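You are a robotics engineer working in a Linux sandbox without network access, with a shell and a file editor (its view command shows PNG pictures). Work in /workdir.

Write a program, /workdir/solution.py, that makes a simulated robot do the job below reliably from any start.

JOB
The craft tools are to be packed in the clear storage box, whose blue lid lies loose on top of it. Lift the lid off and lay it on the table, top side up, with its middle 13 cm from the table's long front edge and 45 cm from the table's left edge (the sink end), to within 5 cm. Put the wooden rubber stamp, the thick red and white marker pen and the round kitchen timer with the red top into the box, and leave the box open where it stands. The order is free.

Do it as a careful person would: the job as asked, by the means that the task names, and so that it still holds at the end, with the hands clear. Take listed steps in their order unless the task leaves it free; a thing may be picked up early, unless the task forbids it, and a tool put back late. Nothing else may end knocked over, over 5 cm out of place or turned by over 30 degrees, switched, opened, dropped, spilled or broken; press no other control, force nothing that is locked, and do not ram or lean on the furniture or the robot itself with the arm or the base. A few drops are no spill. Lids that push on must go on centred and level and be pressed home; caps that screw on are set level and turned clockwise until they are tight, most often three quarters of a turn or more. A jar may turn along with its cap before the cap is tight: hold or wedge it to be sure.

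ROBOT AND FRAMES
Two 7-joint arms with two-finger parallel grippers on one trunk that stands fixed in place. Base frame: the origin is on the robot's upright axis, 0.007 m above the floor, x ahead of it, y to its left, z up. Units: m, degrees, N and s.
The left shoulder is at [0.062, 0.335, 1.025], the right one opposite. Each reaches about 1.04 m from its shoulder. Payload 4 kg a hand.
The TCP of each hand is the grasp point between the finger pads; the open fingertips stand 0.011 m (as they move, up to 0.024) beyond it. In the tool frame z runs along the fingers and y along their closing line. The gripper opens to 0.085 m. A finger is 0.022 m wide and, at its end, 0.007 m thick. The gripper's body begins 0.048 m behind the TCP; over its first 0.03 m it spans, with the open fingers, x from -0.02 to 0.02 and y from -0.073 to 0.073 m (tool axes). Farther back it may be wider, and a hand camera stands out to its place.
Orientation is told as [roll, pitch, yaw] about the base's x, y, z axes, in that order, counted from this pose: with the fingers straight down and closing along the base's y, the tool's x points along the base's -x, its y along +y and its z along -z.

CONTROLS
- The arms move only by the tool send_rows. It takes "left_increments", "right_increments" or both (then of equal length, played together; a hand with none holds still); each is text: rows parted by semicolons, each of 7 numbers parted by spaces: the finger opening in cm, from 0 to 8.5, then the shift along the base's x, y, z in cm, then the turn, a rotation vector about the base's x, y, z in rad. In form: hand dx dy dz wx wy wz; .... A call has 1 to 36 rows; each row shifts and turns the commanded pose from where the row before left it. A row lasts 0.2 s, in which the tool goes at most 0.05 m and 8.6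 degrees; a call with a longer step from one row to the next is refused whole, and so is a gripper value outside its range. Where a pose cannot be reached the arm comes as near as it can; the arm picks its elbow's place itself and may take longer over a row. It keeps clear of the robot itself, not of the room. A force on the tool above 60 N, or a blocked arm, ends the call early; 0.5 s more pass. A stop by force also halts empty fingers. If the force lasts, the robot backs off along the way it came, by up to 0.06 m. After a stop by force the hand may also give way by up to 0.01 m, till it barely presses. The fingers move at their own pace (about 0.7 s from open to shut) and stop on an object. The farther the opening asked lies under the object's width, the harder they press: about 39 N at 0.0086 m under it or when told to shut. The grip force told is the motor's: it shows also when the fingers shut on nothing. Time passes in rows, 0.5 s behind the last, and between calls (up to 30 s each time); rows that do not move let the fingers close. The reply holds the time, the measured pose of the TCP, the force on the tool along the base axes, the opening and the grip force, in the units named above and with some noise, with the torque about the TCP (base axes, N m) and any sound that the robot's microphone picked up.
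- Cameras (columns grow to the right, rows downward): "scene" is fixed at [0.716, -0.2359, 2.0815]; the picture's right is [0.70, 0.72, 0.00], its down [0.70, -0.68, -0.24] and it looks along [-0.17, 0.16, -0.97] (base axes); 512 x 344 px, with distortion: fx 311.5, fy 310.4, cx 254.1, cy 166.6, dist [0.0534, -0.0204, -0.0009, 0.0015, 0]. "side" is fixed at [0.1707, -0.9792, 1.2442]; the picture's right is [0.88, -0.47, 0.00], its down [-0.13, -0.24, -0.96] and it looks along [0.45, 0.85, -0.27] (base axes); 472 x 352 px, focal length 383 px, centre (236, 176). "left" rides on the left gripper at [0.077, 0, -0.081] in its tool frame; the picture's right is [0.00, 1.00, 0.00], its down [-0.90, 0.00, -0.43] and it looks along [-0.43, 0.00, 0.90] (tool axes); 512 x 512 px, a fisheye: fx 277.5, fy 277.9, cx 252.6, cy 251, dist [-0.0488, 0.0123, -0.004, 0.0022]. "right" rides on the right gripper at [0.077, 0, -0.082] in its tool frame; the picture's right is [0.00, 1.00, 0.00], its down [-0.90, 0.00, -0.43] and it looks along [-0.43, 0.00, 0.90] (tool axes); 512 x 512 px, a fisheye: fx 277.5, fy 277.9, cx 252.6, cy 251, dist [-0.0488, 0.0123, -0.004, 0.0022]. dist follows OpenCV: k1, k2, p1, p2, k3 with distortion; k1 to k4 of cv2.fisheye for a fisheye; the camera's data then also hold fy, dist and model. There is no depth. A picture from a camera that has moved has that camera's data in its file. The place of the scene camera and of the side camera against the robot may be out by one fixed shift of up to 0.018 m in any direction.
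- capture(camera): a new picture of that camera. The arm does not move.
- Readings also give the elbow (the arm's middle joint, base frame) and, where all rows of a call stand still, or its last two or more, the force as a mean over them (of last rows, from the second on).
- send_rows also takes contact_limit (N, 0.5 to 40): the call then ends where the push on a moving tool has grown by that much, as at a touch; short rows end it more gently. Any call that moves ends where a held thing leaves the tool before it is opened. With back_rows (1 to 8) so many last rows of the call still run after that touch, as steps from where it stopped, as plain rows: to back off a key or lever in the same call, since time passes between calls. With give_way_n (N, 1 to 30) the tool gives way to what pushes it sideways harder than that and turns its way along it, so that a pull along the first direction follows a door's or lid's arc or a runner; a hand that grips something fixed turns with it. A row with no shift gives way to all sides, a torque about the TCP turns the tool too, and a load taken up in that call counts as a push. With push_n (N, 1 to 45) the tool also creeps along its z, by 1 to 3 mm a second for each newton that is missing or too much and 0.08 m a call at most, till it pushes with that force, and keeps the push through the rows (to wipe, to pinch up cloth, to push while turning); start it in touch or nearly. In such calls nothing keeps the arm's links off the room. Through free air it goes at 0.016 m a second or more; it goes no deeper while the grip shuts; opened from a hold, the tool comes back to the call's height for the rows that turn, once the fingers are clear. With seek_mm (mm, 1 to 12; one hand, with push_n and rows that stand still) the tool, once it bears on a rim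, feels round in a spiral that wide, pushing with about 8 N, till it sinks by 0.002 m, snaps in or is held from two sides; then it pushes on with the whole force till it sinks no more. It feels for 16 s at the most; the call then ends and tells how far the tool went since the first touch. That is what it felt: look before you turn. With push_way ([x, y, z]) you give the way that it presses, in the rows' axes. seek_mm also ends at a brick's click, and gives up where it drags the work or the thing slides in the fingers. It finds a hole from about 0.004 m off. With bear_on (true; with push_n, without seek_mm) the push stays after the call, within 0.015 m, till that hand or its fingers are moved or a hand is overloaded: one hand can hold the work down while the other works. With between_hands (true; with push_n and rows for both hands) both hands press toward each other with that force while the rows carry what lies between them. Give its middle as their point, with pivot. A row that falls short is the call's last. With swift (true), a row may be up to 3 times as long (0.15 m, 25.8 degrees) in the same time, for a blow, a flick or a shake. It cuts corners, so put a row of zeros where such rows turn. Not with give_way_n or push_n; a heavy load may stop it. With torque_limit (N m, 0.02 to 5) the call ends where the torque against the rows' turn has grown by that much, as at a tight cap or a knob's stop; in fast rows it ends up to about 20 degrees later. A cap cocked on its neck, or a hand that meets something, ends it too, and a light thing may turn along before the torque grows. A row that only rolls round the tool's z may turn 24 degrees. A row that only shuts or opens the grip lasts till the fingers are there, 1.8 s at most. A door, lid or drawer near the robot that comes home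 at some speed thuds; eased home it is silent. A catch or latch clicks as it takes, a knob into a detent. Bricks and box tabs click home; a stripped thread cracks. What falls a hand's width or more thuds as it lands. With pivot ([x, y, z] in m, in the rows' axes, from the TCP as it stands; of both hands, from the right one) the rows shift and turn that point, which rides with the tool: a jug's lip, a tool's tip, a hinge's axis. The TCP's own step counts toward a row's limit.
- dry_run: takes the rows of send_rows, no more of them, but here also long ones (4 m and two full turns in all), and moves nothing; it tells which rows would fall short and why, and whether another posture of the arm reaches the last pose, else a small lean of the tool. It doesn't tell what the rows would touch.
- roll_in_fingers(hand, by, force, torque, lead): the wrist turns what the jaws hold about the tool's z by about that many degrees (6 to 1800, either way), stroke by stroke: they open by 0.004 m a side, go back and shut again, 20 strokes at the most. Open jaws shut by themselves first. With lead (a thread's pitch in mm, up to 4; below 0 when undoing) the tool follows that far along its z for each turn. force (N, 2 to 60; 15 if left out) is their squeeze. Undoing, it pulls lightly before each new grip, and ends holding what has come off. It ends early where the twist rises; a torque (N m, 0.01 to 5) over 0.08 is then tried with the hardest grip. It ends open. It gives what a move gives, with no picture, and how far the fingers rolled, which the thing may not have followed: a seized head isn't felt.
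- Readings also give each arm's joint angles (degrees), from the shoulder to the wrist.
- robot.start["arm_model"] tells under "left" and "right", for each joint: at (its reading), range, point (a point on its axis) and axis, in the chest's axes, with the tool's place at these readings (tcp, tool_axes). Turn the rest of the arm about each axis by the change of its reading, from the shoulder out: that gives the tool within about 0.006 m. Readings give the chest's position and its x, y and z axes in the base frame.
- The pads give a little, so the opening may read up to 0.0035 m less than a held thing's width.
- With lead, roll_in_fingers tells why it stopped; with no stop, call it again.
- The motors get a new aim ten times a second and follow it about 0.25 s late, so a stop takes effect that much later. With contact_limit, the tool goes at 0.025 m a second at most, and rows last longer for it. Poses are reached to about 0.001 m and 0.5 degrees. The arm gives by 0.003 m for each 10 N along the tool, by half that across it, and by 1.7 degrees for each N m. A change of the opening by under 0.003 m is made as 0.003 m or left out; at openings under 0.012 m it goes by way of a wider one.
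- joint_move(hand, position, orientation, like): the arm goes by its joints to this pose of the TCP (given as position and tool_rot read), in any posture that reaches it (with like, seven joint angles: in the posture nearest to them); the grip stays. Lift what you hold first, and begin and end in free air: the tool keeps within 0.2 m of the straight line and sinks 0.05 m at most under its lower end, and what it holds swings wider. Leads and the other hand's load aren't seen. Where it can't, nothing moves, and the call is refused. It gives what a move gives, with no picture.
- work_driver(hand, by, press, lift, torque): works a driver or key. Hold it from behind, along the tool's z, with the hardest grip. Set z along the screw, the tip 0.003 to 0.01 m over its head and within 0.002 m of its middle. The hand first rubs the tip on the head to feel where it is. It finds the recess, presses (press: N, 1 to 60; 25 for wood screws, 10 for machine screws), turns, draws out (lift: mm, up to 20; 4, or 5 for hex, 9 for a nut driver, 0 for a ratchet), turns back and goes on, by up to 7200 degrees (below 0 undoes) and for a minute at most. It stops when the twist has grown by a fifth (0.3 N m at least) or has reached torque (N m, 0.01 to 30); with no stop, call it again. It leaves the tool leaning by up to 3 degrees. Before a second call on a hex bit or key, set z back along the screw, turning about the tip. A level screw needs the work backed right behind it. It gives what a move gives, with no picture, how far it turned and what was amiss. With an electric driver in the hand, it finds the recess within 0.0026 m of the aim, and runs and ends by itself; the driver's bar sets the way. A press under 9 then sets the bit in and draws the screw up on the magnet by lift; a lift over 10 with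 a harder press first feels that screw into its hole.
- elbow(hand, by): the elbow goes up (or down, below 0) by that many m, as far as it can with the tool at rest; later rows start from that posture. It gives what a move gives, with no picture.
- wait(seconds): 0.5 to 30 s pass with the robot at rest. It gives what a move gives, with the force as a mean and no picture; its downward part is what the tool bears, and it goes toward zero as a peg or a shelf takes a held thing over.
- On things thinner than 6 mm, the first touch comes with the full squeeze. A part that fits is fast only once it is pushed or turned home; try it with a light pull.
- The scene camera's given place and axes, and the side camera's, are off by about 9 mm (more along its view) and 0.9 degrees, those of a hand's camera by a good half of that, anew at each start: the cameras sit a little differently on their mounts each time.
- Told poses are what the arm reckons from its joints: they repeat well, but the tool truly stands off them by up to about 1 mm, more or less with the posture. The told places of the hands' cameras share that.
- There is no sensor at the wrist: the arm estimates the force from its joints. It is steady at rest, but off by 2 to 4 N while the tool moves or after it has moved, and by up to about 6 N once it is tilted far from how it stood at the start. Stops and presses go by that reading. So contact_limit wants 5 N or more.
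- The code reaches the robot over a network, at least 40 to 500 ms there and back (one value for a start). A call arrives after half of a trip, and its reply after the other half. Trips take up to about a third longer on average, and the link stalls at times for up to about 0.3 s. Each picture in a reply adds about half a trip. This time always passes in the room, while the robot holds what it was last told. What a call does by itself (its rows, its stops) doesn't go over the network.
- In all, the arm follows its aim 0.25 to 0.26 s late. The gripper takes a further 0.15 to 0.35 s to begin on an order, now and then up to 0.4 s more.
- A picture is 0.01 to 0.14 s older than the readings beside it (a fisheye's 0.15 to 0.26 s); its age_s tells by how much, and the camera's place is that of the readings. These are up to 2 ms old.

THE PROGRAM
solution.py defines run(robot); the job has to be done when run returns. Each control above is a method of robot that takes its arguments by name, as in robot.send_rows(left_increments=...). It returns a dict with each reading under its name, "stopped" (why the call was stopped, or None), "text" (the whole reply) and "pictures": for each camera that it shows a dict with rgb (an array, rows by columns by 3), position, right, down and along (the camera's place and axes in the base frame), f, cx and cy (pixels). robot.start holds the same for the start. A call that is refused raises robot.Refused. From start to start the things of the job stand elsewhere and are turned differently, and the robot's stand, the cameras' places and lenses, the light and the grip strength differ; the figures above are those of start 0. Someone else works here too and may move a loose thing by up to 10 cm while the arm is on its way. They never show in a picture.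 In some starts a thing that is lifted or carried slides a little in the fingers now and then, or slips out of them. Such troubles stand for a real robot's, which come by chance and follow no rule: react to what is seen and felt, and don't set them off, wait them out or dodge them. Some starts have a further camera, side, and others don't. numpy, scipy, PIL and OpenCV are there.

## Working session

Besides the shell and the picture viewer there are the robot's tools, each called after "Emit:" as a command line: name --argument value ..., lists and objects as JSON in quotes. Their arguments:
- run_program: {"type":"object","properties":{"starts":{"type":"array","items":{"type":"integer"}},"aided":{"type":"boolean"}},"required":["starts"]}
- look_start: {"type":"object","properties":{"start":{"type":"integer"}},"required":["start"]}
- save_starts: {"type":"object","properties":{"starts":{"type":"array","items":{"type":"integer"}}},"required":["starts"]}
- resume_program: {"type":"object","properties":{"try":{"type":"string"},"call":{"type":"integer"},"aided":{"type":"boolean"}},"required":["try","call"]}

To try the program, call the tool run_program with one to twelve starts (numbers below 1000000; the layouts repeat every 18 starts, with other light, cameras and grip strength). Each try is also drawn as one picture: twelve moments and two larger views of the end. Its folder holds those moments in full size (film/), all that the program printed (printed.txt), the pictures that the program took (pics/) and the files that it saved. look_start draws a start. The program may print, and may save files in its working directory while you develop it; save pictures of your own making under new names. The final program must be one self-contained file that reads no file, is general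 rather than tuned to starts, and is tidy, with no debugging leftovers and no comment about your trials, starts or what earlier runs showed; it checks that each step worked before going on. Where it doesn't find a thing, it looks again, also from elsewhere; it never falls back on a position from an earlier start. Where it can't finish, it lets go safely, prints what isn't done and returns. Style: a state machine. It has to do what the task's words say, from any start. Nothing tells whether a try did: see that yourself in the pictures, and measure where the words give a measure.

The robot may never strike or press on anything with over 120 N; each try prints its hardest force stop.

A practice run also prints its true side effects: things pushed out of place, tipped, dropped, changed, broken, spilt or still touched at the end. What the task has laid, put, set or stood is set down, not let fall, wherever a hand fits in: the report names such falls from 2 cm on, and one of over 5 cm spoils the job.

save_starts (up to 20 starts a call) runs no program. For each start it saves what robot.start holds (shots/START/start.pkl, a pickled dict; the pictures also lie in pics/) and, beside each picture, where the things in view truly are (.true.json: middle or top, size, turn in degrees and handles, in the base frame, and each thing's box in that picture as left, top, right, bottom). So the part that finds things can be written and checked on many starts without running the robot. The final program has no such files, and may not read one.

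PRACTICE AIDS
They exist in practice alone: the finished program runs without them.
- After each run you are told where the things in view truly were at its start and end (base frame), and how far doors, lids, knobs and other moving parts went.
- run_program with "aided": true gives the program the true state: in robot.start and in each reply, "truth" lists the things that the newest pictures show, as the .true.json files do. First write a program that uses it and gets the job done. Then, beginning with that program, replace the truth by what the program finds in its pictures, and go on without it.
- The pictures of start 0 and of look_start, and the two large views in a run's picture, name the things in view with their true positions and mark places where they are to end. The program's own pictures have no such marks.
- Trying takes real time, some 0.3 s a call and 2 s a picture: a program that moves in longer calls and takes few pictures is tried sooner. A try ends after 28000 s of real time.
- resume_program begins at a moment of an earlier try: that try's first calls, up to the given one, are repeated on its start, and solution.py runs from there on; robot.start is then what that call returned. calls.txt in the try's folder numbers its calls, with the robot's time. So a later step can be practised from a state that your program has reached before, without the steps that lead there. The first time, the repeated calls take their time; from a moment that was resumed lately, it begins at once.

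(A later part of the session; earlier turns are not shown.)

```bash
cd /workdir && cat src/a_base.py src/b_view.py src/c_sizes.py src/c2_rr.py
```

```text
"""Packs the stamp, the marker and the timer into the storage box.

The left hand takes the lid by its overhanging end and lays it on the table;
the right hand then sets the three tools down in the box, one at a time.
Everything is found by fitting known shapes to the pictures of the hand
cameras.  Lengths are in metres, angles in radians, places in the base frame.
"""
import copy
from collections import namedtuple
from functools import partial

import cv2
import numpy as np
from scipy import ndimage
from scipy.spatial.transform import Rotation

DEG = np.pi / 180
UP = np.array([0.0, 0.0, 1.0])


class Setback(Exception):
    """A step did not work out as planned."""


def require(condition, complaint):
    if not condition:
        raise Setback(complaint)


# ---------------------------------------------------------------- geometry

def turn(vector):
    """Rotation matrix of a rotation vector."""
    return Rotation.from_rotvec(vector).as_matrix()


def turn_between(start, end):
    """Rotation vector that leads from one orientation to another."""
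    return Rotation.from_matrix(end @ start.T).as_rotvec()


def yawed(angle):
    """Rotation matrices about the upright, for one angle or many."""
    c, s = np.cos(angle), np.sin(angle)
    o = np.zeros_like(c)
    return np.stack([c, -s, o, s, c, o, o, o, o + 1], -1).reshape(np.shape(c) + (3, 3))


def unit(vectors):
    return vectors / (np.linalg.norm(vectors, axis=-1, keepdims=True) + 1e-12)


def wrap(angle, period=2 * np.pi):
    return (angle + period / 2) % period - period / 2


def to_base(place, points):
    """Base coordinates of points given in the frame of a place (x, y, z, yaw)."""
    return np.asarray(points) @ yawed(place[3]).T + place[:3]


def to_local(place, points):
    return (np.asarray(points) - place[:3]) @ yawed(place[3])


def grid(*axes):
    """All combinations of the values of the axes, one in each row."""
    return np.stack(np.meshgrid(*axes, indexing="ij"), -1).reshape(-1, len(axes)).astype(float)


def spread(reach, step):
    """Evenly spaced values from -reach to reach."""
    count = int(round(reach / step))
    return np.arange(-count, count + 1) * step


def rectangle_distance(points, half_x, half_y, radius):
    """Signed distance, seen from above, to a rectangle with round corners."""
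    dx = np.abs(points[..., 0]) - half_x + radius
    dy = np.abs(points[..., 1]) - half_y + radius
    return (np.hypot(np.maximum(dx, 0), np.maximum(dy, 0))
            + np.minimum(np.maximum(dx, dy), 0) - radius)


def climb(score, start, steps, halvings=4):
    """Pattern search for the best parameters; score rates many rows at once."""
    best, steps = np.array(start, float), np.array(steps, float)
    moves = grid(*[(0, -1, 1) if step else (0,) for step in steps])
    moves = moves[np.abs(moves).sum(1) <= 3]
    for _ in range(halvings + 1):
        for _ in range(8):
            values = score(best + moves * steps)
            best = best + moves[values.argmax()] * steps
            if values.argmax() == 0:
                break
        steps /= 2
    return best, float(values.max())


def search(score, guesses, steps, tries=3):
    """Best parameters and their score: a blurred look at all guesses, a sharp one at the best."""
    parts = np.array_split(guesses, len(guesses) // 2000 + 1)
    values = np.concatenate([score(part, 2.5) for part in parts])
    fits = []
    for _ in range(tries):
        guess = guesses[values.argmax()]
        values[(np.abs(guesses - guess) <= 3 * np.array(steps)).all(1)] = -np.inf
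        rough, _ = climb(lambda rows: score(rows, 1.5), guess, steps, 0)
        fits.append(climb(lambda rows: score(rows, 0), rough, np.divide(steps, 2), 2))
    return max(fits, key=lambda fit: fit[1])


# ------------------------------------------------------- the robot's build

Pose = namedtuple("Pose", "point axes")

FINGERS_DOWN = np.diag([-1.0, 1.0, -1.0])
SIDE = {"left": 1, "right": -1}
SHOULDER = {hand: np.array([0.06, 0.33 * side, 1.025]) for hand, side in SIDE.items()}
UPPER_ARM, FOREARM, HAND_LENGTH = 0.421, 0.314, 0.310
FULL_REACH = 0.712
WIDE_OPEN = 0.085


def tip_length(opening):
    """How far the fingertips stand beyond the TCP."""
    return np.interp(opening, [0, 0.02, 0.04, 0.06, 0.075, 0.085],
                     [0.024, 0.0237, 0.022, 0.0185, 0.0145, 0.011])


def finger_balls(opening):
    """Balls (x, y, z, radius in the tool frame) that cover fingers and palm."""
    tip, half = tip_length(opening), opening / 2
    balls = [(0, y, -0.070, 0.022) for y in (-0.022, 0, 0.022)]
    for side in (-1, 1):
        balls += [(x, side * (half + 0.004), tip - back, 0.006)
                  for x in (-0.006, 0.006) for back in (0.004, 0.012, 0.020, 0.028)]
        balls += [(0, side * (half + 0.008), tip - 0.040, 0.015),
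                  (0, side * (half + 0.020), tip - 0.058, 0.014),
                  (0, side * (half + 0.012) / 2, -0.055, 0.020),
                  (0, side * (half / 2 + 0.040), -0.068, 0.014),
                  (0, side * 0.052, -0.088, 0.018)]
    return np.array(balls + [(0, 0, -0.105, 0.044)])


def hand_balls(opening):
    """Balls that cover the whole hand, with its camera, up to the wrist."""
    camera = [(0.083, y, -0.094, 0.024) for y in (-0.008, 0.008)] + [(0.058, 0, -0.125, 0.024)]
    collar = [(0.052, y, -0.162, 0.022) for y in (-0.028, 0, 0.028)]
    wrist = [(0, 0, z, 0.045) for z in np.arange(-0.13, -0.28, -0.025)]
    joint = [(0, 0, -HAND_LENGTH, 0.06)]
    return np.vstack([finger_balls(opening), camera, collar, wrist, joint])


def wrist_of(pose):
    return pose.point - HAND_LENGTH * pose.axes[..., 2]


def downward(spin, tilt=0.0, sway=0.0):
    """Fingers down, the camera toward spin; tilt swings the fingers toward that side."""
    return yawed(spin) @ turn([sway, 0, 0]) @ turn([0, -tilt, 0]) @ np.diag([1.0, -1.0, -1.0])


def level(heading, dip=0.0):
    """Fingers level, one above the other, with the camera on their left."""
    return yawed(heading) @ turn([0, dip, 0]) @ np.array([[0.0, 0, 1], [1, 0, 0], [0, 1, 0]])


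def posture(hand, pose, wrist_back=False):
    """Joint angles that reach a pose with the elbow up."""
    wrist = wrist_of(pose) - SHOULDER[hand]
    bearing = np.arctan2(wrist[1], wrist[0])
    cosine = (wrist @ wrist - UPPER_ARM ** 2 - FOREARM ** 2) / (2 * UPPER_ARM * FOREARM)
    elbow = np.arccos(np.clip(cosine, -1, 1))
    lift = (np.arctan2(np.hypot(*wrist[:2]), wrist[2])
            - np.arctan2(FOREARM * np.sin(elbow), UPPER_ARM + FOREARM * np.cos(elbow)))
    rest = (yawed(bearing) @ turn([0, lift + elbow, 0])).T @ pose.axes @ yawed(np.pi)
    sign = -1 if wrist_back else 1
    twist = np.arctan2(sign * rest[1, 2], sign * rest[0, 2])
    bend = sign * np.arccos(np.clip(rest[2, 2], -1, 1))
    roll = np.arctan2(sign * rest[2, 1], -sign * rest[2, 0])
    side = SIDE[hand]
    return np.array([-side * bearing, lift, 0, elbow, side * twist, bend, side * roll])


def leaned_to_reach(hand, pose):
    """The pose (or many), leaning toward the shoulder as far as the arm needs to get there."""
    line = pose.point - SHOULDER[hand]
    far = np.linalg.norm(line, axis=-1)
    reach = FULL_REACH - 0.1 * np.clip(pose.point[..., 2] - 0.95, 0, 0.3)
    allowed = np.arccos(np.clip(
        (far ** 2 + HAND_LENGTH ** 2 - reach ** 2) / (2 * far * HAND_LENGTH), -1, 1))
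    fingers = pose.axes[..., 2]
    excess = np.arccos(np.clip((fingers * unit(line)).sum(-1), -1, 1)) - allowed
    lean = unit(np.cross(fingers, line)) * np.maximum(excess, 0)[..., None]
    return Pose(pose.point, turn(lean) @ pose.axes)


# ---------------------------------------------------------------- pictures

class View:
    """One picture, with its camera and with maps of its edges and colours."""

    def __init__(self, picture, mount=np.zeros(4)):
        told = np.array([picture["right"], picture["down"], picture["along"]], float)
        self.eye = np.array(picture["position"], float) + mount[:3] @ told
        self.axes = yawed(mount[3]).T @ told
        self.focal = np.array([picture["f"], picture.get("fy", picture["f"])])
        self.centre = np.array([picture["cx"], picture["cy"]])
        self.fisheye = picture.get("model") == "fisheye"
        dist = list(picture.get("dist", [0] * 5))
        self.lens = dist[::-1] + [1] if self.fisheye else [dist[4], dist[1], dist[0], 1]

        self.rgb = np.asarray(picture["rgb"])
        rows, columns = self.rgb.shape[:2]
        self.pixels = np.stack(np.meshgrid(np.arange(columns), np.arange(rows)), -1)
        self.clear = np.zeros((rows, columns), np.float32)
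        self.clear[2:-2, 2:-2] = 1
        if self.fisheye:
            self.clear *= np.linalg.norm((self.pixels - self.centre) / self.focal, axis=-1) < 1.03

        self.tone = np.log(cv2.GaussianBlur(self.rgb.astype(np.float32), (0, 0), 0.9) + 12)
        red, green, blue = self.tone.transpose(2, 0, 1)
        self.maps = {"edges": self._edge_field(),
                     "blue": ramp(blue - red, -0.05, 0.35) * ramp(blue - green, 0.0, 0.22)}
        self._hide(self.clear == 0)

    def _edge_field(self):
        """Edge strength (0 to 1) and twice the edge normal's angle, as complex numbers."""
        slope = (cv2.Scharr(self.tone, -1, 1, 0) + 1j * cv2.Scharr(self.tone, -1, 0, 1)) / 32
        power = (np.abs(slope) ** 2).mean(-1)
        grain = max(4 * np.percentile(power[self.clear > 0], 40), 0.008 ** 2)
        sharp = ramp(power / (cv2.GaussianBlur(power, (0, 0), 2) + 1e-9), 0.7, 1.5)
        return sharp * (slope ** 2).mean(-1) / (cv2.dilate(power, np.ones((5, 5))) + grain)

    def _hide(self, mask):
        self.clear = self.clear * ~mask
        self.maps = {name: image * ~mask for name, image in self.maps.items()}
        self._blurred = {}

    def without(self, balls=(), solid=None):
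        """The same view, less what these balls or the solid with these corner points cover."""
        mask = np.zeros(self.clear.shape, np.uint8)
        if solid is not None:
            hull = cv2.convexHull(self.project(solid).round().astype(np.int32))
            mask = cv2.dilate(cv2.fillConvexPoly(mask, hull, 1), np.ones((7, 7)))
        rays = self.rays(self.pixels) if len(balls) else None
        for ball in balls:
            line = ball[:3] - self.eye
            mask |= rays @ line > np.sqrt(max(line @ line - (ball[3] + 0.002) ** 2, 0))
        view = copy.copy(self)
        view._hide(mask > 0)
        return view

    def against(self, table_points):
        """The same view, with maps of the tools' colours as they differ from the table's."""
        spots = self.project(table_points[self.sees(table_points) > 0.99]).astype(int)
        table = self.tone[spots[:, 1], spots[:, 0]] if len(spots) else self.tone[self.clear > 0]
        red, green, blue = (self.tone - np.median(table, 0)).transpose(2, 0, 1)
        pale = ramp(green, -1.5, -1.1) * ramp(red - green, -0.55, -0.35) * self.clear
        view = copy.copy(self)
        view.maps = dict(self.maps, red=ramp(red - green, 0.17, 0.4) * self.clear,
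                         white=ramp(blue - red, 0.08, 0.25) * pale,
                         plain=ramp(green - red, -0.6, -0.4) * pale)
        return view

    def edges(self, blur):
        if blur not in self._blurred:
            self._blurred[blur] = ndimage.gaussian_filter(self.maps["edges"], blur) * (1 + blur / 3)
        return self._blurred[blur]

    def project(self, points):
        seen = (points - self.eye) @ self.axes.T
        aside = np.hypot(seen[..., 0], seen[..., 1]) + 1e-12
        angle = np.arctan2(aside, seen[..., 2])
        size = angle if self.fisheye else np.tan(np.minimum(angle, 1.5))
        size = size * np.polyval(self.lens, np.minimum(size ** 2, 1.5))
        return seen[..., :2] * (size / aside)[..., None] * self.focal + self.centre

    def rays(self, pixels):
        offset = (np.asarray(pixels, float) - self.centre) / self.focal
        size = shown = np.linalg.norm(offset, axis=-1, keepdims=True) + 1e-12
        for _ in range(3):
            size = shown / np.polyval(self.lens, np.minimum(size ** 2, 1.5))
        angle = size if self.fisheye else np.arctan(size)
        return np.concatenate([offset / shown * np.sin(angle), np.cos(angle)], -1) @ self.axes

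    def sees(self, points):
        return read(self.clear, self.project(points))

    def colour(self, name, points):
        """From 1 where the points have that colour to -1 where they have another; 0 if unseen."""
        pixels = self.project(points)
        return 2 * read(self.maps[name], pixels) - read(self.clear, pixels)

    def trace(self, points, tangents):
        pixels = self.project(points)
        return Trace(self, pixels, self.project(points + 1e-4 * tangents) - pixels)


class Trace:
    """The edges of a shape as they would lie in a view: pixels, and the way along each."""

    def __init__(self, view, pixels, ways):
        self.view, self.pixels = view, pixels
        self.right = unit(ways)[..., ::-1] * [-1, 1]

    def seen(self, aside=0):
        return read(self.view.clear, self.pixels + aside * self.right)

    def match(self, blur, aside=0):
        """How well the picture has such an edge, so many pixels to the right: -1 to 1."""
        field = read(self.view.edges(blur), self.pixels + aside * self.right)
        return (field * (self.right[..., 0] - 1j * self.right[..., 1]) ** 2).real

    def step(self, colour, aside):
        """By how much a colour is stronger on the left of the edge than on its right."""
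        image = self.view.maps[colour]
        left, right = (read(image, self.pixels + side * self.right) for side in (-aside, aside))
        return (left - right) * self.seen(aside)


def read(image, pixels):
    return ndimage.map_coordinates(image, [pixels[..., 1], pixels[..., 0]], order=1)


def ramp(values, low, high):
    return np.clip((values - low) / (high - low), 0, 1)


def strokes(segments, count):
    """Points and tangents along straight segments, given by their ends."""
    start, end = np.array(segments, float).transpose(1, 0, 2)[:, :, None]
    points = start + (end - start) * ((np.arange(count) + 0.5) / count)[:, None]
    return points.reshape(-1, 3), np.repeat(unit(end - start)[:, 0], count, 0)


def placed(places, points, *directions):
    """Points and directions of a shape in the base frame, for each of many places."""
    axes = yawed(-places[:, 3])
    return [points @ axes + places[:, None, :3]] + [part @ axes for part in directions]


def pad_edges(opening):
    """Points and tangents on the edges of the finger pads that the hand's camera sees."""
    segments = []
    for side in (-1, 1):
        face, inner, outer = side * (opening / 2 + np.array([0, 0.0017, 0.007]))
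        flank = [(0.011, inner, 0.0073), (0.011, outer, 0.0073),
                 (0.011, outer, -0.027), (0.011, inner, -0.027)]
        segments += zip(flank, flank[1:] + flank[:1])
        segments += [((0.008, face, 0.0095), (-0.008, face, 0.0095)),
                     ((-0.010, face, 0.0075), (-0.010, face, -0.020))]
    return strokes(segments, 8)


def find_mount(shots):
    """Shift and roll of a hand's camera on its mount, from where it sees its own fingers."""
    views = [View(shot.picture) for shot in shots]

    def score(mounts, blur):
        total = 0
        for view, shot in zip(views, shots):
            points, tangents = [part @ shot.pose.axes.T for part in pad_edges(shot.opening)]
            seen = (points + shot.pose.point - view.eye) @ view.axes.T - mounts[:, None, :3]
            seen = view.eye + seen @ yawed(mounts[:, 3]) @ view.axes
            total += view.trace(seen, tangents).match(blur).mean(1)
        return total / len(views)

    mounts = grid(spread(0.014, 0.002), spread(0.014, 0.002), spread(0.024, 0.003), [0])
    return search(score, mounts, [0.001, 0.001, 0.0015, 0.01], tries=4)[0]


Shot = namedtuple("Shot", "picture pose opening")


def balls_at(pose, balls):
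    return np.c_[balls[:, :3] @ pose.axes.T + pose.point, balls[:, 3]]


def hand_view(shot, mount):
    return View(shot.picture, mount).without(balls_at(shot.pose, finger_balls(shot.opening)))


# --------------------------------------------------- the things of the job

# Lid: x along its length.  Box: y along its length.  Both from their underside.
LID_HALF, LID_CORNER, LID_HEIGHT = np.array([0.200, 0.145]), 0.045, 0.0235
BOX_HALF, BOX_CORNER, BOX_HEIGHT = np.array([0.1405, 0.1955]), 0.042, 0.242
BOX_WALL_INSET = [0.036, 0.011]
BOX_FLOOR_HALF = np.array([0.055, 0.095])
BOX_FILLING = 0.04
BOX_SLOTS = {"marker pen": 0.0, "kitchen timer": -0.08, "rubber stamp": 0.08}

# Table: from its front left corner, x away from the robot, y to the left.
TABLE_LENGTH, USUAL_TABLE_HEIGHT = 1.66, 0.78
LID_GOAL, LID_SLACK = np.array([0.13, -0.45, 0.0]), 0.042

TRAVEL_HEIGHT = BOX_HEIGHT + 0.095
NEAR_HEIGHT = 0.085
LID_OPENING, GRIP_GAP, RELEASE_GAP = 0.06, 0.035, 0.019


def rounded_rectangle(half_x, half_y, radius, spacing=0.008):
    """Points, tangents and outward normals round a level rectangle with round corners."""
    points, normals = [], []
    for quarter in range(4):
        out, along = ((half_x, half_y), (half_y, half_x))[quarter % 2]
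        side = np.arange(radius - along, along - radius, spacing)
        arc = yawed(np.arange(0, np.pi / 2, spacing / radius))[..., 0]
        corner = [out - radius, along - radius, 0] + radius * arc
        axes = yawed(quarter * np.pi / 2).T
        points.append(np.vstack([grid([out], side, [0]), corner]) @ axes)
        normals.append(np.vstack([grid([1], 0 * side, [0]), arc]) @ axes)
    normals = np.vstack(normals)
    return np.vstack(points), np.cross(UP, normals), normals
```

```bash
cd /workdir && cat src/c3_tools.py src/d_find.py
```

```text
Part = namedtuple("Part", "points colour")
Rest = namedtuple("Rest", "parts balls grip width tip_height any_way")


def turned_part(colour, profile):
    """A round part, from its heights and radii in millimetres."""
    ring = yawed(np.arange(0, 360, 12) * DEG)[..., 0]
    points = np.vstack([height * UP + radius * ring for height, radius in profile])
    return Part(points / 1000, colour)


def resting(shape, tilt, grip, width, tip_height, roll=0):
    """One way in which a shape can stand or lie, and where on its axis it is then gripped."""
    parts, balls = shape
    axes = turn([0, tilt * DEG, 0]) @ yawed(roll * DEG)
    lowest = min((part.points @ axes[2]).min() for part in parts)
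    pose = Pose(-np.r_[grip * axes[:2, 2], lowest], axes)
    return Rest([Part(part.points @ axes.T + pose.point, part.colour) for part in parts],
                balls_at(pose, np.array(balls) / 1000), pose.point + grip * axes[:, 2],
                width, tip_height, any_way=tilt % 180 == 0)


# Each shape stands along z: its convex parts, and balls (in millimetres) that cover it.
MARKER = ([turned_part("red", [(0, 7.5), (7, 8)]),
           turned_part("white", [(7, 8.5), (84, 8.5)]),
           turned_part("red", [(85, 9), (135, 9)])],
          [(0, 0, height, 12) for height in np.linspace(9, 126, 9)])
TIMER = ([turned_part("plain", [(0, 27), (4, 31), (35, 31)]),
          turned_part("plain", [(36, 31.5), (50, 31.5)]),
          turned_part("red", [(50, 31), (53, 30), (58, 26), (62, 18)])],
         [(0, 0, 20, 36), (0, 0, 38, 34)])
STAMP = ([Part(grid([-31, 31], [-15, 15], [4, 20]) / 1000, "plain"),
          Part(grid([-31, 31], [-15, 15], [19.5, 20]) / 1000, "plain"),
          turned_part("plain", [(20, 9), (36, 7.5)]),
          turned_part("plain", [(38, 8), (52, 12), (62, 13.5), (70, 12), (76, 8), (78, 3)])],
         [(-18, 0, 11, 21), (18, 0, 11, 21), (0, 0, 40, 13), (0, 0, 64, 15)])

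# The tools in the order of packing, each with its usual rest first.
RESTS = {
    "marker pen": [resting(MARKER, 90, 0.068, 0.018, 0.002)],
    "kitchen timer": [resting(TIMER, 0, 0.022, 0.062, 0.006),
                      resting(TIMER, 50, 0.022, 0.062, 0.008),
                      resting(TIMER, 90, 0.022, 0.062, 0.008),
                      resting(TIMER, 135, 0.024, 0.062, 0.012),
                      resting(TIMER, 180, 0.018, 0.062, 0.022)],
    "rubber stamp": [resting(STAMP, 0, 0.062, 0.027, 0.032),
                     resting(STAMP, 92, 0.013, 0.062, 0.003, roll=90),
                     resting(STAMP, 90, 0.013, 0.030, 0.008),
                     resting(STAMP, 114, 0.013, 0.030, 0.008)],
}


class Thing(namedtuple("Thing", "name rest place fit")):
    """A tool at a place; fit tells how well the pictures bear that out."""

    def balls(self):
        return balls_at(Pose(self.place[:3], yawed(self.place[3])), self.rest.balls)

    def overlaps(self, other):
        mine, theirs = self.balls()[:, None], other.balls()
        gaps = np.linalg.norm(mine[..., :2] - theirs[:, :2], axis=-1)
        return (gaps < 0.6 * (mine[..., 3] + theirs[:, 3])).any()

    def carried(self, start, end):
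        """The tool after the hand that holds it has gone from one pose to another."""
        twist = turn_between(start.axes, end.axes)[2]
        point = end.point + yawed(twist) @ (self.place[:3] - start.point)
        return self._replace(place=np.r_[point, self.place[3] + twist])


# ------------------------------------------- finding lid, box and table

def slab_outline(half, corner):
    return rounded_rectangle(*(half - 0.001), corner, 0.015)


def slab_trace(view, places, half, corner, low, high):
    """The silhouette of a level slab with round corners, seen from above."""
    points, tangents, normals = placed(places, *slab_outline(half, corner))
    facing = ((view.eye - points) * normals).sum(-1, keepdims=True) > 0
    return view.trace(points + np.where(facing, low, high) * UP, tangents)


def lid_solid(lid):
    outline = to_base(lid, rounded_rectangle(*LID_HALF, LID_CORNER)[0])
    return np.vstack([outline, outline + LID_HEIGHT * UP])


def box_solid(box):
    rim, _, outward = rounded_rectangle(*BOX_HALF, BOX_CORNER)
    return to_base(box, np.vstack([rim + BOX_HEIGHT * UP, rim - BOX_WALL_INSET[0] * outward]))


def in_box(box, points):
    """Whether points lie, seen from above, within the foot of the box."""
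    return rectangle_distance(to_local(box, points), *BOX_HALF, BOX_CORNER) < -BOX_WALL_INSET[0]


def floor_points(box):
    """Points on top of what lies in the box."""
    return to_base(box, grid(spread(0.095, 0.006), spread(0.15, 0.006), [BOX_FILLING]))


def spot_lid(view, places):
    """The one of many places where a blue patch is most like the lid, and how much so."""
    inside = grid(spread(0.17, 0.085), spread(0.12, 0.06), [LID_HEIGHT])
    outside = rounded_rectangle(*(LID_HALF + 0.025), LID_CORNER, 0.08)[0] + LID_HEIGHT * UP
    values = (view.colour("blue", placed(places, inside)[0]).mean(1)
              - view.colour("blue", placed(places, outside)[0]).mean(1))
    return places[values.argmax()], values.max() / 2


def fit_lid(views, guess, reach=0.04, rise=0.03):
    """The lid's place near a guess, and how well its outline fits; near edges count most."""
    outline = to_base(guess, slab_outline(LID_HALF, LID_CORNER)[0])
    weights = np.array([1 / ((outline - view.eye) ** 2).sum(1) for view in views])

    def score(places, blur):
        total = 0
        for view, weight in zip(views, weights):
            trace = slab_trace(view, places, LID_HALF, LID_CORNER, 0, LID_HEIGHT - 0.0015)
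            total += (trace.match(blur) + trace.step("blue", 2 + 3 * blur)) @ weight / 2
        return total / weights.sum()

    step = reach / 4
    changes = grid(*(spread(size, step) for size in (reach, reach, rise)), spread(2 * reach, reach))
    steps = np.array([0.4, 0.4, 0.4 * (rise > 0), 1.5]) * step
    return search(score, guess + changes, steps, tries=1)


def fit_box(views, guess, reach=0.06):
    """The box's place near a guess, and how well its rim fits."""
    def score(places, blur):
        total = 0
        for view in views:
            trace = slab_trace(view, places, BOX_HALF, BOX_CORNER, BOX_HEIGHT - 0.009, BOX_HEIGHT)
            total += (trace.match(blur) - 0.5 * trace.match(blur, aside=4 + blur)).mean(1)
        return total / len(views)

    changes = grid(spread(reach, 0.006), spread(reach, 0.006), [0], spread(2 * reach, 0.03))
    return search(score, guess + changes, [0.002, 0.002, 0, 0.01])


def fit_table(views, box):
    """The table's front left corner, and how well the weaker of the two edges fits."""
    def match(views, places, segment, blur):
        edge = placed(places, *strokes([segment], 60))
        seen = np.array([view.sees(edge[0]).mean(1) for view in views]) + 1e-6
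        found = np.array([view.trace(*edge).match(blur).mean(1) for view in views]) / seen
        return np.exp((seen * np.log(np.maximum(found, 0.03))).sum(0) / seen.sum(0))

    def front(places, blur):
        return match(views, places, [(0, -0.6, 0), (0, 0.7, 0)], blur)

    def left(ways, blur):
        corners = np.c_[to_base(edge, ways * [0, 1, 0]), np.full(len(ways), edge[3])]
        leftmost = sorted(views, key=lambda view: view.eye[1])[-3:]
        return match(leftmost, corners, [(0.01, 0, 0), (0.7, 0, 0)], blur)

    changes = grid(np.arange(-0.3, -0.06, 0.004), [0], [0], spread(20 * DEG, 0.7 * DEG))
    edge, front_fit = search(front, box + changes, [0.002, 0, 0, 0.005], tries=5)
    way, left_fit = search(left, grid(np.arange(0.55, 1.2, 0.003)), [0.002], tries=5)
    return np.r_[to_base(edge, [0, way[0], 0]), edge[3]], min(front_fit, left_fit)
```

```bash
cd /workdir && cat src/d2_things.py src/e_arm.py
```

```text
# ------------------------------------------------------- finding the tools

def silhouette(view, rest, place):
    """Pixels on the visible outlines of the parts, the way along each, and the colour inside."""
    parts = [Part(to_base(place, part.points), part.colour) for part in rest.parts]
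    parts.sort(key=lambda part: np.linalg.norm(part.points.mean(0) - view.eye))
    found, nearer = [], []
    for points, colour in parts:
        hull = cv2.convexHull(view.project(points).astype(np.float32), clockwise=True)[:, 0]
        sides = np.roll(hull, -1, 0) - hull
        lengths = np.linalg.norm(sides, axis=1) + 1e-9
        ends = np.cumsum(lengths)
        girth = ends[-1] * np.linalg.norm(points[0] - view.eye) / view.focal[0]
        count = int(np.clip(girth / 0.006, 16 if colour == "red" else 4, 60))
        marks = (np.arange(count) + 0.5) * ends[-1] / count
        side = np.searchsorted(ends, marks)
        pixels = hull[side] + sides[side] * (1 - (ends[side] - marks) / lengths[side])[:, None]
        shown = np.ones(count, bool)
        for corners, outward in nearer:
            shown &= ((pixels[:, None] - corners) * outward).sum(-1).max(1) > 1
        found.append((pixels[shown], sides[side[shown]], np.full(shown.sum(), colour)))
        nearer.append((hull, unit(sides)[:, ::-1] * [-1, 1]))
    return [np.concatenate(column) for column in zip(*found)]


def outline_fit(view, rest, places, blur):
    """For near places of one yaw, how well a tool's outline fits, and how much of it is seen."""
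    pixels, ways, colours = silhouette(view, rest, places.mean(0))
    shifts = view.project(places[:, :3] + rest.balls[:, 2].mean() * UP)
    trace = Trace(view, pixels + (shifts - shifts.mean(0))[:, None], ways)
    values, seen = trace.match(blur), trace.seen()
    for colour in set(colours):
        part = colours == colour
        edge = Trace(view, trace.pixels[:, part], ways[part])
        if colour == "plain":
            inside = read(view.maps[colour], edge.pixels - 2 * edge.right)
            values[:, part] = 1.5 * values[:, part] * inside + (inside - seen[:, part]) / 2
        else:
            values[:, part] = (values[:, part] + edge.step(colour, 2 + blur)) / 2
    crosswise = np.abs(trace.right @ [trace.right[:, 0], trace.right[:, 1]]) < 0.7
    weakest = (values @ crosswise / np.maximum(crosswise.sum(0), 1)).min(1)
    return (values.mean(1) + weakest) / 2, seen.mean(1)


def likeness(views, rest, places, blur):
    """For many places near each other, how well the views show a tool that rests there."""
    weights = np.array([1 / np.sum((places[:, :3].mean(0) - view.eye) ** 2) for view in views])
    values = np.zeros(len(places))
    for yaw in np.unique(places[:, 3]):
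        rows = places[:, 3] == yaw
        fits = [outline_fit(view, rest, places[rows], blur) for view in views]
        fit, seen = np.average(fits, 0, weights)
        values[rows] = fit / np.maximum(seen, 0.3 + 0.5 / len(views))
    return values


def fit_thing(views, name, spot, reach, rests):
    """The tool as it fits best within reach of a spot."""
    things = []
    for rest in rests:
        size = np.linalg.norm(rest.balls[:, :2], axis=1).max()
        turn_step = 0 if size < 0.001 else min(0.008 / size, 15 * DEG)
        yaws = np.arange(0, np.pi * (2 - rest.any_way), turn_step) if turn_step else [0]
        changes = grid(yaws, [0], spread(reach, 0.005), spread(reach, 0.005))[:, ::-1]
        fit = search(partial(likeness, views, rest), np.r_[spot, 0] + changes,
                     [0.002, 0.002, 0, turn_step / 3])
        things.append(Thing(name, rest, *fit))
    return max(things, key=lambda thing: thing.fit)


def hint_map(view, colour):
    """Where a view has small red patches or, on wood, edges that run all ways."""
    blurred = ndimage.gaussian_filter
    if colour == "red":
        return blurred(view.maps["red"], 3) - blurred(view.maps["red"], 20)
    field = view.edges(1) * cv2.erode(view.maps["plain"], np.ones((5, 5)))
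    field = field * np.abs(field)
    return np.sqrt(np.maximum(blurred(np.abs(field), 10) - np.abs(blurred(field, 10)), 0))


def likely_spots(views, points, colour, height, count):
    """Those of the points over which, at that height, the hints of a colour are strongest."""
    marks = points + height * UP
    total = sum(read(hint_map(view, colour) * view.clear, view.project(marks)) for view in views)
    values = total / np.maximum(sum(view.sees(marks) for view in views), 0.4 + 0.4 * len(views))
    spots = []
    while len(spots) < count and values.max() > 0.04:
        spots.append(points[values.argmax()])
        values[np.linalg.norm(points - spots[-1], axis=1) < 0.045] = 0
    return spots


def candidates(views, name, points, rests):
    """The tool as it fits at each likely spot among the points."""
    top = rests[0].parts[-1]
    middle, spots = top.points.mean(0), []
    if top.colour == "red":
        spots += likely_spots(views, points, "red", middle[2], 6)
    if top.colour != "red" or len(rests) > 1:
        spots += likely_spots(views, points, "plain", 0.025, 12)
    reach = max(0.03 + 0.015 * (len(rests) > 1), np.hypot(*middle[:2]) + 0.01)
    return [fit_thing(views, name, spot, reach, rests) for spot in spots]


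# -------------------------------------------------------------------- arms

class Arm:
    """Moves one arm and takes the pictures of its camera."""

    def __init__(self, robot, hand, readings):
        self.robot, self.hand, self.readings = robot, hand, readings
        self.asked_opening = WIDE_OPEN
        self.mount = np.zeros(4)

    @property
    def pose(self):
        angles = Rotation.from_euler("xyz", self.readings[self.hand + "_tool_rot"], degrees=True)
        return Pose(np.array(self.readings[self.hand + "_position"], float),
                    angles.as_matrix() @ FINGERS_DOWN)

    @property
    def opening(self):
        return self.readings[self.hand + "_opening"]

    @property
    def holding(self):
        return self.asked_opening == 0 and self.opening > 0.005

    def _rows(self, poses, step, swing):
        rows, last = [], self.pose
        for pose in poses:
            shift, twist = pose.point - last.point, turn_between(last.axes, pose.axes)
            count = int(max(np.linalg.norm(shift) / step, np.linalg.norm(twist) / swing)) + 1
            rows += [np.r_[100 * shift, twist] / count] * count
            last = pose
        return rows

    def _increments(self, rows):
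        lines = [" ".join("%.5f" % n for n in [100 * self.asked_opening, *row]) for row in rows]
        return {self.hand + "_increments": "; ".join(lines)}

    def _send(self, rows, **options):
        for first in range(0, len(rows), 36):
            reply = self.robot.send_rows(**self._increments(rows[first:first + 36]), **options)
            self.readings.update(reply)
            if reply["stopped"]:
                return reply["stopped"]
        return None

    def is_at(self, pose, slack=0.02):
        return (np.linalg.norm(self.pose.point - pose.point) < slack
                and np.linalg.norm(turn_between(self.pose.axes, pose.axes)) < 10 * slack)

    def can_follow(self, poses):
        reply = self.robot.dry_run(**self._increments(self._rows(poses, np.inf, np.inf)))
        return "fall short" not in reply["text"]

    def follow(self, poses, step=0.04, swing=8 * DEG):
        """Goes through the poses in free air and comes to rest at the last."""
        stopped = self._send(self._rows(poses, step, swing) + [np.zeros(6)])
        require(not stopped, stopped)
        require(self.is_at(poses[-1]), "the %s hand fell short of its goal" % self.hand)

    def feel_along(self, poses, force=8):
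        """Goes slowly through the poses; tells whether something stopped the hand."""
        return bool(self._send(self._rows(poses, 0.004, 2 * DEG), contact_limit=force))

    def press_along(self, poses, force=10):
        """Goes through the poses while the fingertips press on what is under them."""
        stopped = self._send(self._rows(poses, 0.01, 2 * DEG), push_n=force)
        require(not stopped, stopped)

    def swing_to(self, pose, wrist_back=False):
        """Goes by the joints to a pose high above the table, and brings the elbow up."""
        angles = Rotation.from_matrix(pose.axes @ FINGERS_DOWN).as_euler("xyz", degrees=True)
        self.readings.update(self.robot.joint_move(
            hand=self.hand, position=pose.point.tolist(), orientation=angles.tolist(),
            like=(posture(self.hand, pose, wrist_back) / DEG).tolist()))
        require(self.is_at(pose), "the %s arm did not get into its posture" % self.hand)

    def set_opening(self, opening):
        self.asked_opening = min(opening, WIDE_OPEN)
        self._send([np.zeros(6)] * 2)

    def shot(self):
        picture = self.robot.capture(camera=self.hand)["pictures"][self.hand]
        return Shot(picture, self.pose, self.opening)

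    def look(self):
        return hand_view(self.shot(), self.mount)

    def go(self, *goals, step=0.04):
        """Goes, with the fingers more or less down, from goal to goal."""
        legs = zip((self.pose,) + goals, goals)
        self.follow([pose for leg in legs for pose in way_between(self.hand, *leg)], step)


def way_between(hand, start, goal, count=6):
    """Poses along a straight line; the hand spins so that its camera never faces the robot."""
    spins = [np.arctan2(pose.axes[1, 0], pose.axes[0, 0]) for pose in (start, goal)]
    leans = [turn_between(downward(spin), pose.axes) for spin, pose in zip(spins, (start, goal))]
    poses = []
    for part in np.arange(1, count) / count:
        point, spin, lean = [(1 - part) * a + part * b
                             for a, b in ((start.point, goal.point), spins, leans)]
        poses.append(leaned_to_reach(hand, Pose(point, turn(lean) @ downward(spin))))
    return poses + [goal]


def viewpoint(hand, eye, tilt=22 * DEG):
    """A pose from which the hand's camera looks down from about the given place."""
    axes = downward(0.0, tilt)
    return leaned_to_reach(hand, Pose(np.array(eye) - axes @ [0.077, 0, -0.081], axes))


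def raised(pose, height):
    """The same pose at another height."""
    return Pose(np.r_[pose.point[:2], height], pose.axes)


def shifted(pose, shift):
    return Pose(pose.point + shift, pose.axes)
```

```bash
cd /workdir && cat src/f_plan.py
```

```text
# ------------------------------------------------------- plans for the lid

def wrist_room(pose):
    """How much room the left wrist has from the robot's own shoulders, post and plate."""
    wrist = wrist_of(pose)
    rooms = [np.linalg.norm(wrist - SHOULDER["left"]) - 0.26,
             np.linalg.norm(wrist[:2] - SHOULDER["right"][:2]) - 0.155,
             wrist[0] - np.interp(wrist[1], [-0.08, -0.04, 0.3, 0.5], [-0.005, 0.025, 0.025, -0.3])]
    if wrist[2] < 0.88:
        rooms.append(max(wrist[0] - 0.21, wrist[1] - 0.53))
    if wrist[1] < 0:
        rooms.append(0.5 * (111 * DEG - posture("left", pose)[5]))
    return min(rooms)


def lid_hold(lid, aside, slant, depth, dip=0.0):
    """The left hand at the lid's near end, with the TCP that deep past the edge."""
    point = to_base(lid, [depth - LID_HALF[0], aside, LID_HEIGHT / 2])
    return Pose(point, level(lid[3] + slant, dip))


def full_depth(slant):
    """The depth at which the lid's edge all but meets the palm; only then is it held level."""
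    return 0.048 * np.cos(slant) - 0.02 * abs(np.sin(slant)) - 0.004


def finger_depth(slant):
    """How far the fingertips reach past the lid's edge in a full grip."""
    return full_depth(slant) + 0.022 * np.cos(slant) + 0.011 * abs(np.sin(slant))


def lid_sag(slant):
    """How far the lid's far end can sag, till its panel rests on the lower fingertip."""
    return 2 * LID_HALF[0] * np.sin(np.arctan2(0.02, finger_depth(slant)))


def roomy_lid_hold(lid, aside, slant, depth, dip=0.0, room=0.0):
    """The nearest pose at that depth that leaves the wrist so much room."""
    changes = grid(spread(0.2, 0.01), spread(40 * DEG, 2 * DEG))
    for change in sorted(changes, key=lambda change: np.hypot(*change * [1, 0.3])):
        pose = lid_hold(lid, aside + change[0], slant + change[1], depth, dip)
        if wrist_room(pose) >= room:
            return pose
    raise Setback("the lid is too near to the robot")


def choose_lid_hold(lid):
    """Where along the near end, and at what slant, the hand takes the lid."""
    def cost(choice):
        aside, slant = choice
        room = wrist_room(lid_hold(lid, aside, slant, full_depth(slant)))
        lever = aside * np.cos(slant) + 0.17 * np.sin(slant)
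        return 100 * max(0.005 - room, 0) + abs(slant) + 8 * abs(lever)
    return min(grid(spread(0.07, 0.01), spread(40 * DEG, 2 * DEG)), key=cost)


def moved_along(pose, start, end):
    """The pose of a hand whose load has gone from one place to another."""
    return Pose(to_base(end, to_local(start, pose.point)), yawed(end[3] - start[3]) @ pose.axes)


def backed_off(pose):
    return shifted(pose, -0.085 * pose.axes[:, 2])


def choose_lid_rest(table, box, lid, hold):
    """A place at the goal that leaves room for the lid, the lower finger and the wrist."""
    outline = rounded_rectangle(*LID_HALF, LID_CORNER)[0]

    def place(choice):
        return np.r_[to_base(table, LID_GOAL + [*choice[:2], 0]), table[3] + choice[2]]

    def cost(choice):
        pose = moved_along(hold, lid, place(choice))
        to_box = rectangle_distance(to_local(box, to_base(place(choice), outline)),
                                    *BOX_HALF, BOX_CORNER).min()
        to_table = -to_local(table, pose.point + 0.026 * pose.axes[:, 2])[0]
        room = min(map(wrist_room, (pose, backed_off(pose), shifted(pose, 0.14 * UP))))
        lacks = np.maximum([0.02 - to_box, 0.02 - to_table, -room], 0)
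        return lacks @ [3, 2, 10] + np.hypot(*choice[:2]) + 0.02 * abs(choice[2])

    choices = grid([-0.012, -0.02], [0, 0.008, 0.016, 0.024], np.arange(-60, -3, 2) * DEG)
    return place(min(choices, key=cost))


def way_round_shoulder(start, goal, count=12):
    """Poses of the level left hand on which its wrist passes in front of the shoulder."""
    poses, twist = [], turn_between(start.axes, goal.axes)
    for part in np.arange(1, count) / count:
        axes = turn(part * twist) @ start.axes
        wrist = (1 - part) * wrist_of(start) + part * wrist_of(goal) - SHOULDER["left"]
        lacking = 0.27 ** 2 - wrist[1] ** 2 - wrist[2] ** 2
        if lacking > 0:
            wrist[0] = max(wrist[0], np.sqrt(lacking))
        poses.append(Pose(SHOULDER["left"] + wrist + HAND_LENGTH * axes[:, 2], axes))
    return poses + [goal]


# ----------------------------------------------------- plans for the tools

Approach = namedtuple("Approach", "cost room end near high")


def box_distance(box, points):
    """Distance to the walls and the rim of the box, from inside or outside."""
    local = to_local(box, points)
    height = local[..., 2]
    aside = rectangle_distance(local, *BOX_HALF, BOX_CORNER)
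    inset = np.interp(height, [0, BOX_HEIGHT], BOX_WALL_INSET)
    wall = np.hypot(aside + inset, np.maximum(height - BOX_HEIGHT, 0)) - 0.004
    rim = np.hypot(aside + 0.007, height - BOX_HEIGHT + 0.008) - 0.010
    return np.minimum(wall, rim)


def free_room(poses, balls, box, others):
    """For each of many poses, the least gap from the balls to the box and the other things."""
    centres = poses.point[:, None] + balls[:, :3] @ poses.axes.transpose(0, 2, 1)
    gaps = box_distance(box, centres)
    for thing in others:
        for ball in thing.balls():
            gaps = np.minimum(gaps, np.linalg.norm(centres - ball[:3], axis=-1) - ball[3])
    return (gaps - balls[:, 3]).min(1)


def best_approach(ends, costs, balls, box, others, drift):
    """The best of many end poses of the right hand, with a way down to it from above the rim."""
    wrists = wrist_of(ends) - SHOULDER["right"]
    spins = np.arctan2(ends.axes[:, 1, 0], ends.axes[:, 0, 0])
    rolls = np.abs(spins - np.arctan2(wrists[:, 1], wrists[:, 0]))
    usable = ((np.linalg.norm(wrists, axis=1) < FULL_REACH - 0.004)
              & (np.maximum(rolls, np.abs(spins)) < 150 * DEG))
    if not usable.any():
        return None
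    ends = Pose(ends.point[usable], ends.axes[usable])
    near = ends.point + NEAR_HEIGHT * UP
    high = ends.point * [1, 1, 0] + drift + (box[2] + TRAVEL_HEIGHT) * UP
    points = [ends.point + (near - ends.point) * part for part in (0.33, 0.67, 1)]
    points += [near + (high - near) * part for part in np.arange(1, 7) / 6]
    way = [ends] + [leaned_to_reach("right", Pose(point, ends.axes)) for point in points]
    room = np.min([free_room(poses, balls, box, others) for poses in way], 0)
    costs = costs[usable] + 0.1 * rolls[usable] + 4 * np.exp(-room / 0.01)
    best = costs.argmin()
    stops = [Pose(poses.point[best], poses.axes[best]) for poses in (way[0], way[3], way[-1])]
    return Approach(costs[best], room[best], *stops)


def grip_pose(thing, axes):
    """The pose in which the fingers, standing that way, close on the thing."""
    rest = thing.rest
    lowest = 0.011 * abs(axes[2, 0]) + (rest.width / 2 + 0.012) * abs(axes[2, 1])
    beyond = (rest.grip[2] - rest.tip_height - lowest) / -axes[2, 2]
    return Pose(to_base(thing.place, rest.grip) + (beyond - tip_length(rest.width)) * axes[:, 2], axes)


def plan_take(thing, lean, box, others):
    """How the right hand, leaning that way, comes down on the thing."""
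    rest = thing.rest
    spins = np.arange(0, 360, 10) * DEG if rest.any_way else thing.place[3] + np.array([0, np.pi])
    ends = Pose(*map(np.array, zip(*[grip_pose(thing, downward(spin, *lean)) for spin in spins])))
    costs = np.full(len(spins), 1.5 * lean[0] ** 2 + 3 * abs(lean[1]) + 15 * lean[1] ** 2)
    local = to_local(box, thing.place[:3])
    away = unit(np.r_[local[:2] - np.clip(local[:2], -0.8 * BOX_HALF, 0.8 * BOX_HALF), 0])
    off_box = away * max(0.13 - rectangle_distance(local, *BOX_HALF, BOX_CORNER), 0)
    off_edge = np.array([np.clip(-local[0], 0, 0.07), 0, 0])
    balls = hand_balls(min(rest.width + GRIP_GAP, WIDE_OPEN))
    return best_approach(ends, costs, balls, box, others, yawed(box[3]) @ (off_box + off_edge))


def plan_put(thing, hold, box, packed, step=0.02):
    """Where in the box the thing, taken in that pose, is set down."""
    balls = thing.balls()
    middle = np.r_[balls[:, :2].mean(0), thing.place[2]]
    choices = grid(spread(0.04, step), spread(0.08, step), np.arange(0, 360, 20) * DEG)
    spots = to_base(box, np.c_[choices[:, :2], np.full(len(choices), BOX_FILLING)])
    turns = yawed(choices[:, 2])
    ends = Pose(spots + turns @ (hold.point - middle), turns @ hold.axes)
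    lying = spots[:, None] + (balls[:, :3] - middle) @ turns.transpose(0, 2, 1)
    outside = rectangle_distance(to_local(box, lying), *BOX_FLOOR_HALF, 0).max(1)
    costs = 60 * np.maximum(outside, 0) + 8 * np.abs(choices[:, 1] - BOX_SLOTS[thing.name])
    balls[:, :3] = (balls[:, :3] - hold.point) @ hold.axes
    balls = np.vstack([balls, hand_balls(min(thing.rest.width + RELEASE_GAP, WIDE_OPEN))])
    return best_approach(ends, costs, balls, box, packed, np.zeros(3))


def choose_take(thing, box, others, packed):
    """The way of taking the thing that serves best both on the table and in the box."""
    leans = grid([0, 10, 20, 30, -10, -20], [0, -7, 7, -14, 14]) * DEG
    takes = filter(None, (plan_take(thing, lean, box, others) for lean in leans))
    best, least = None, np.inf
    for take in sorted(takes, key=lambda plan: plan.cost):
        put = take.cost < least and plan_put(thing, take.end, box, packed, step=0.04)
        if put and take.cost + put.cost < least:
            best, least = take, take.cost + put.cost
    return best
```

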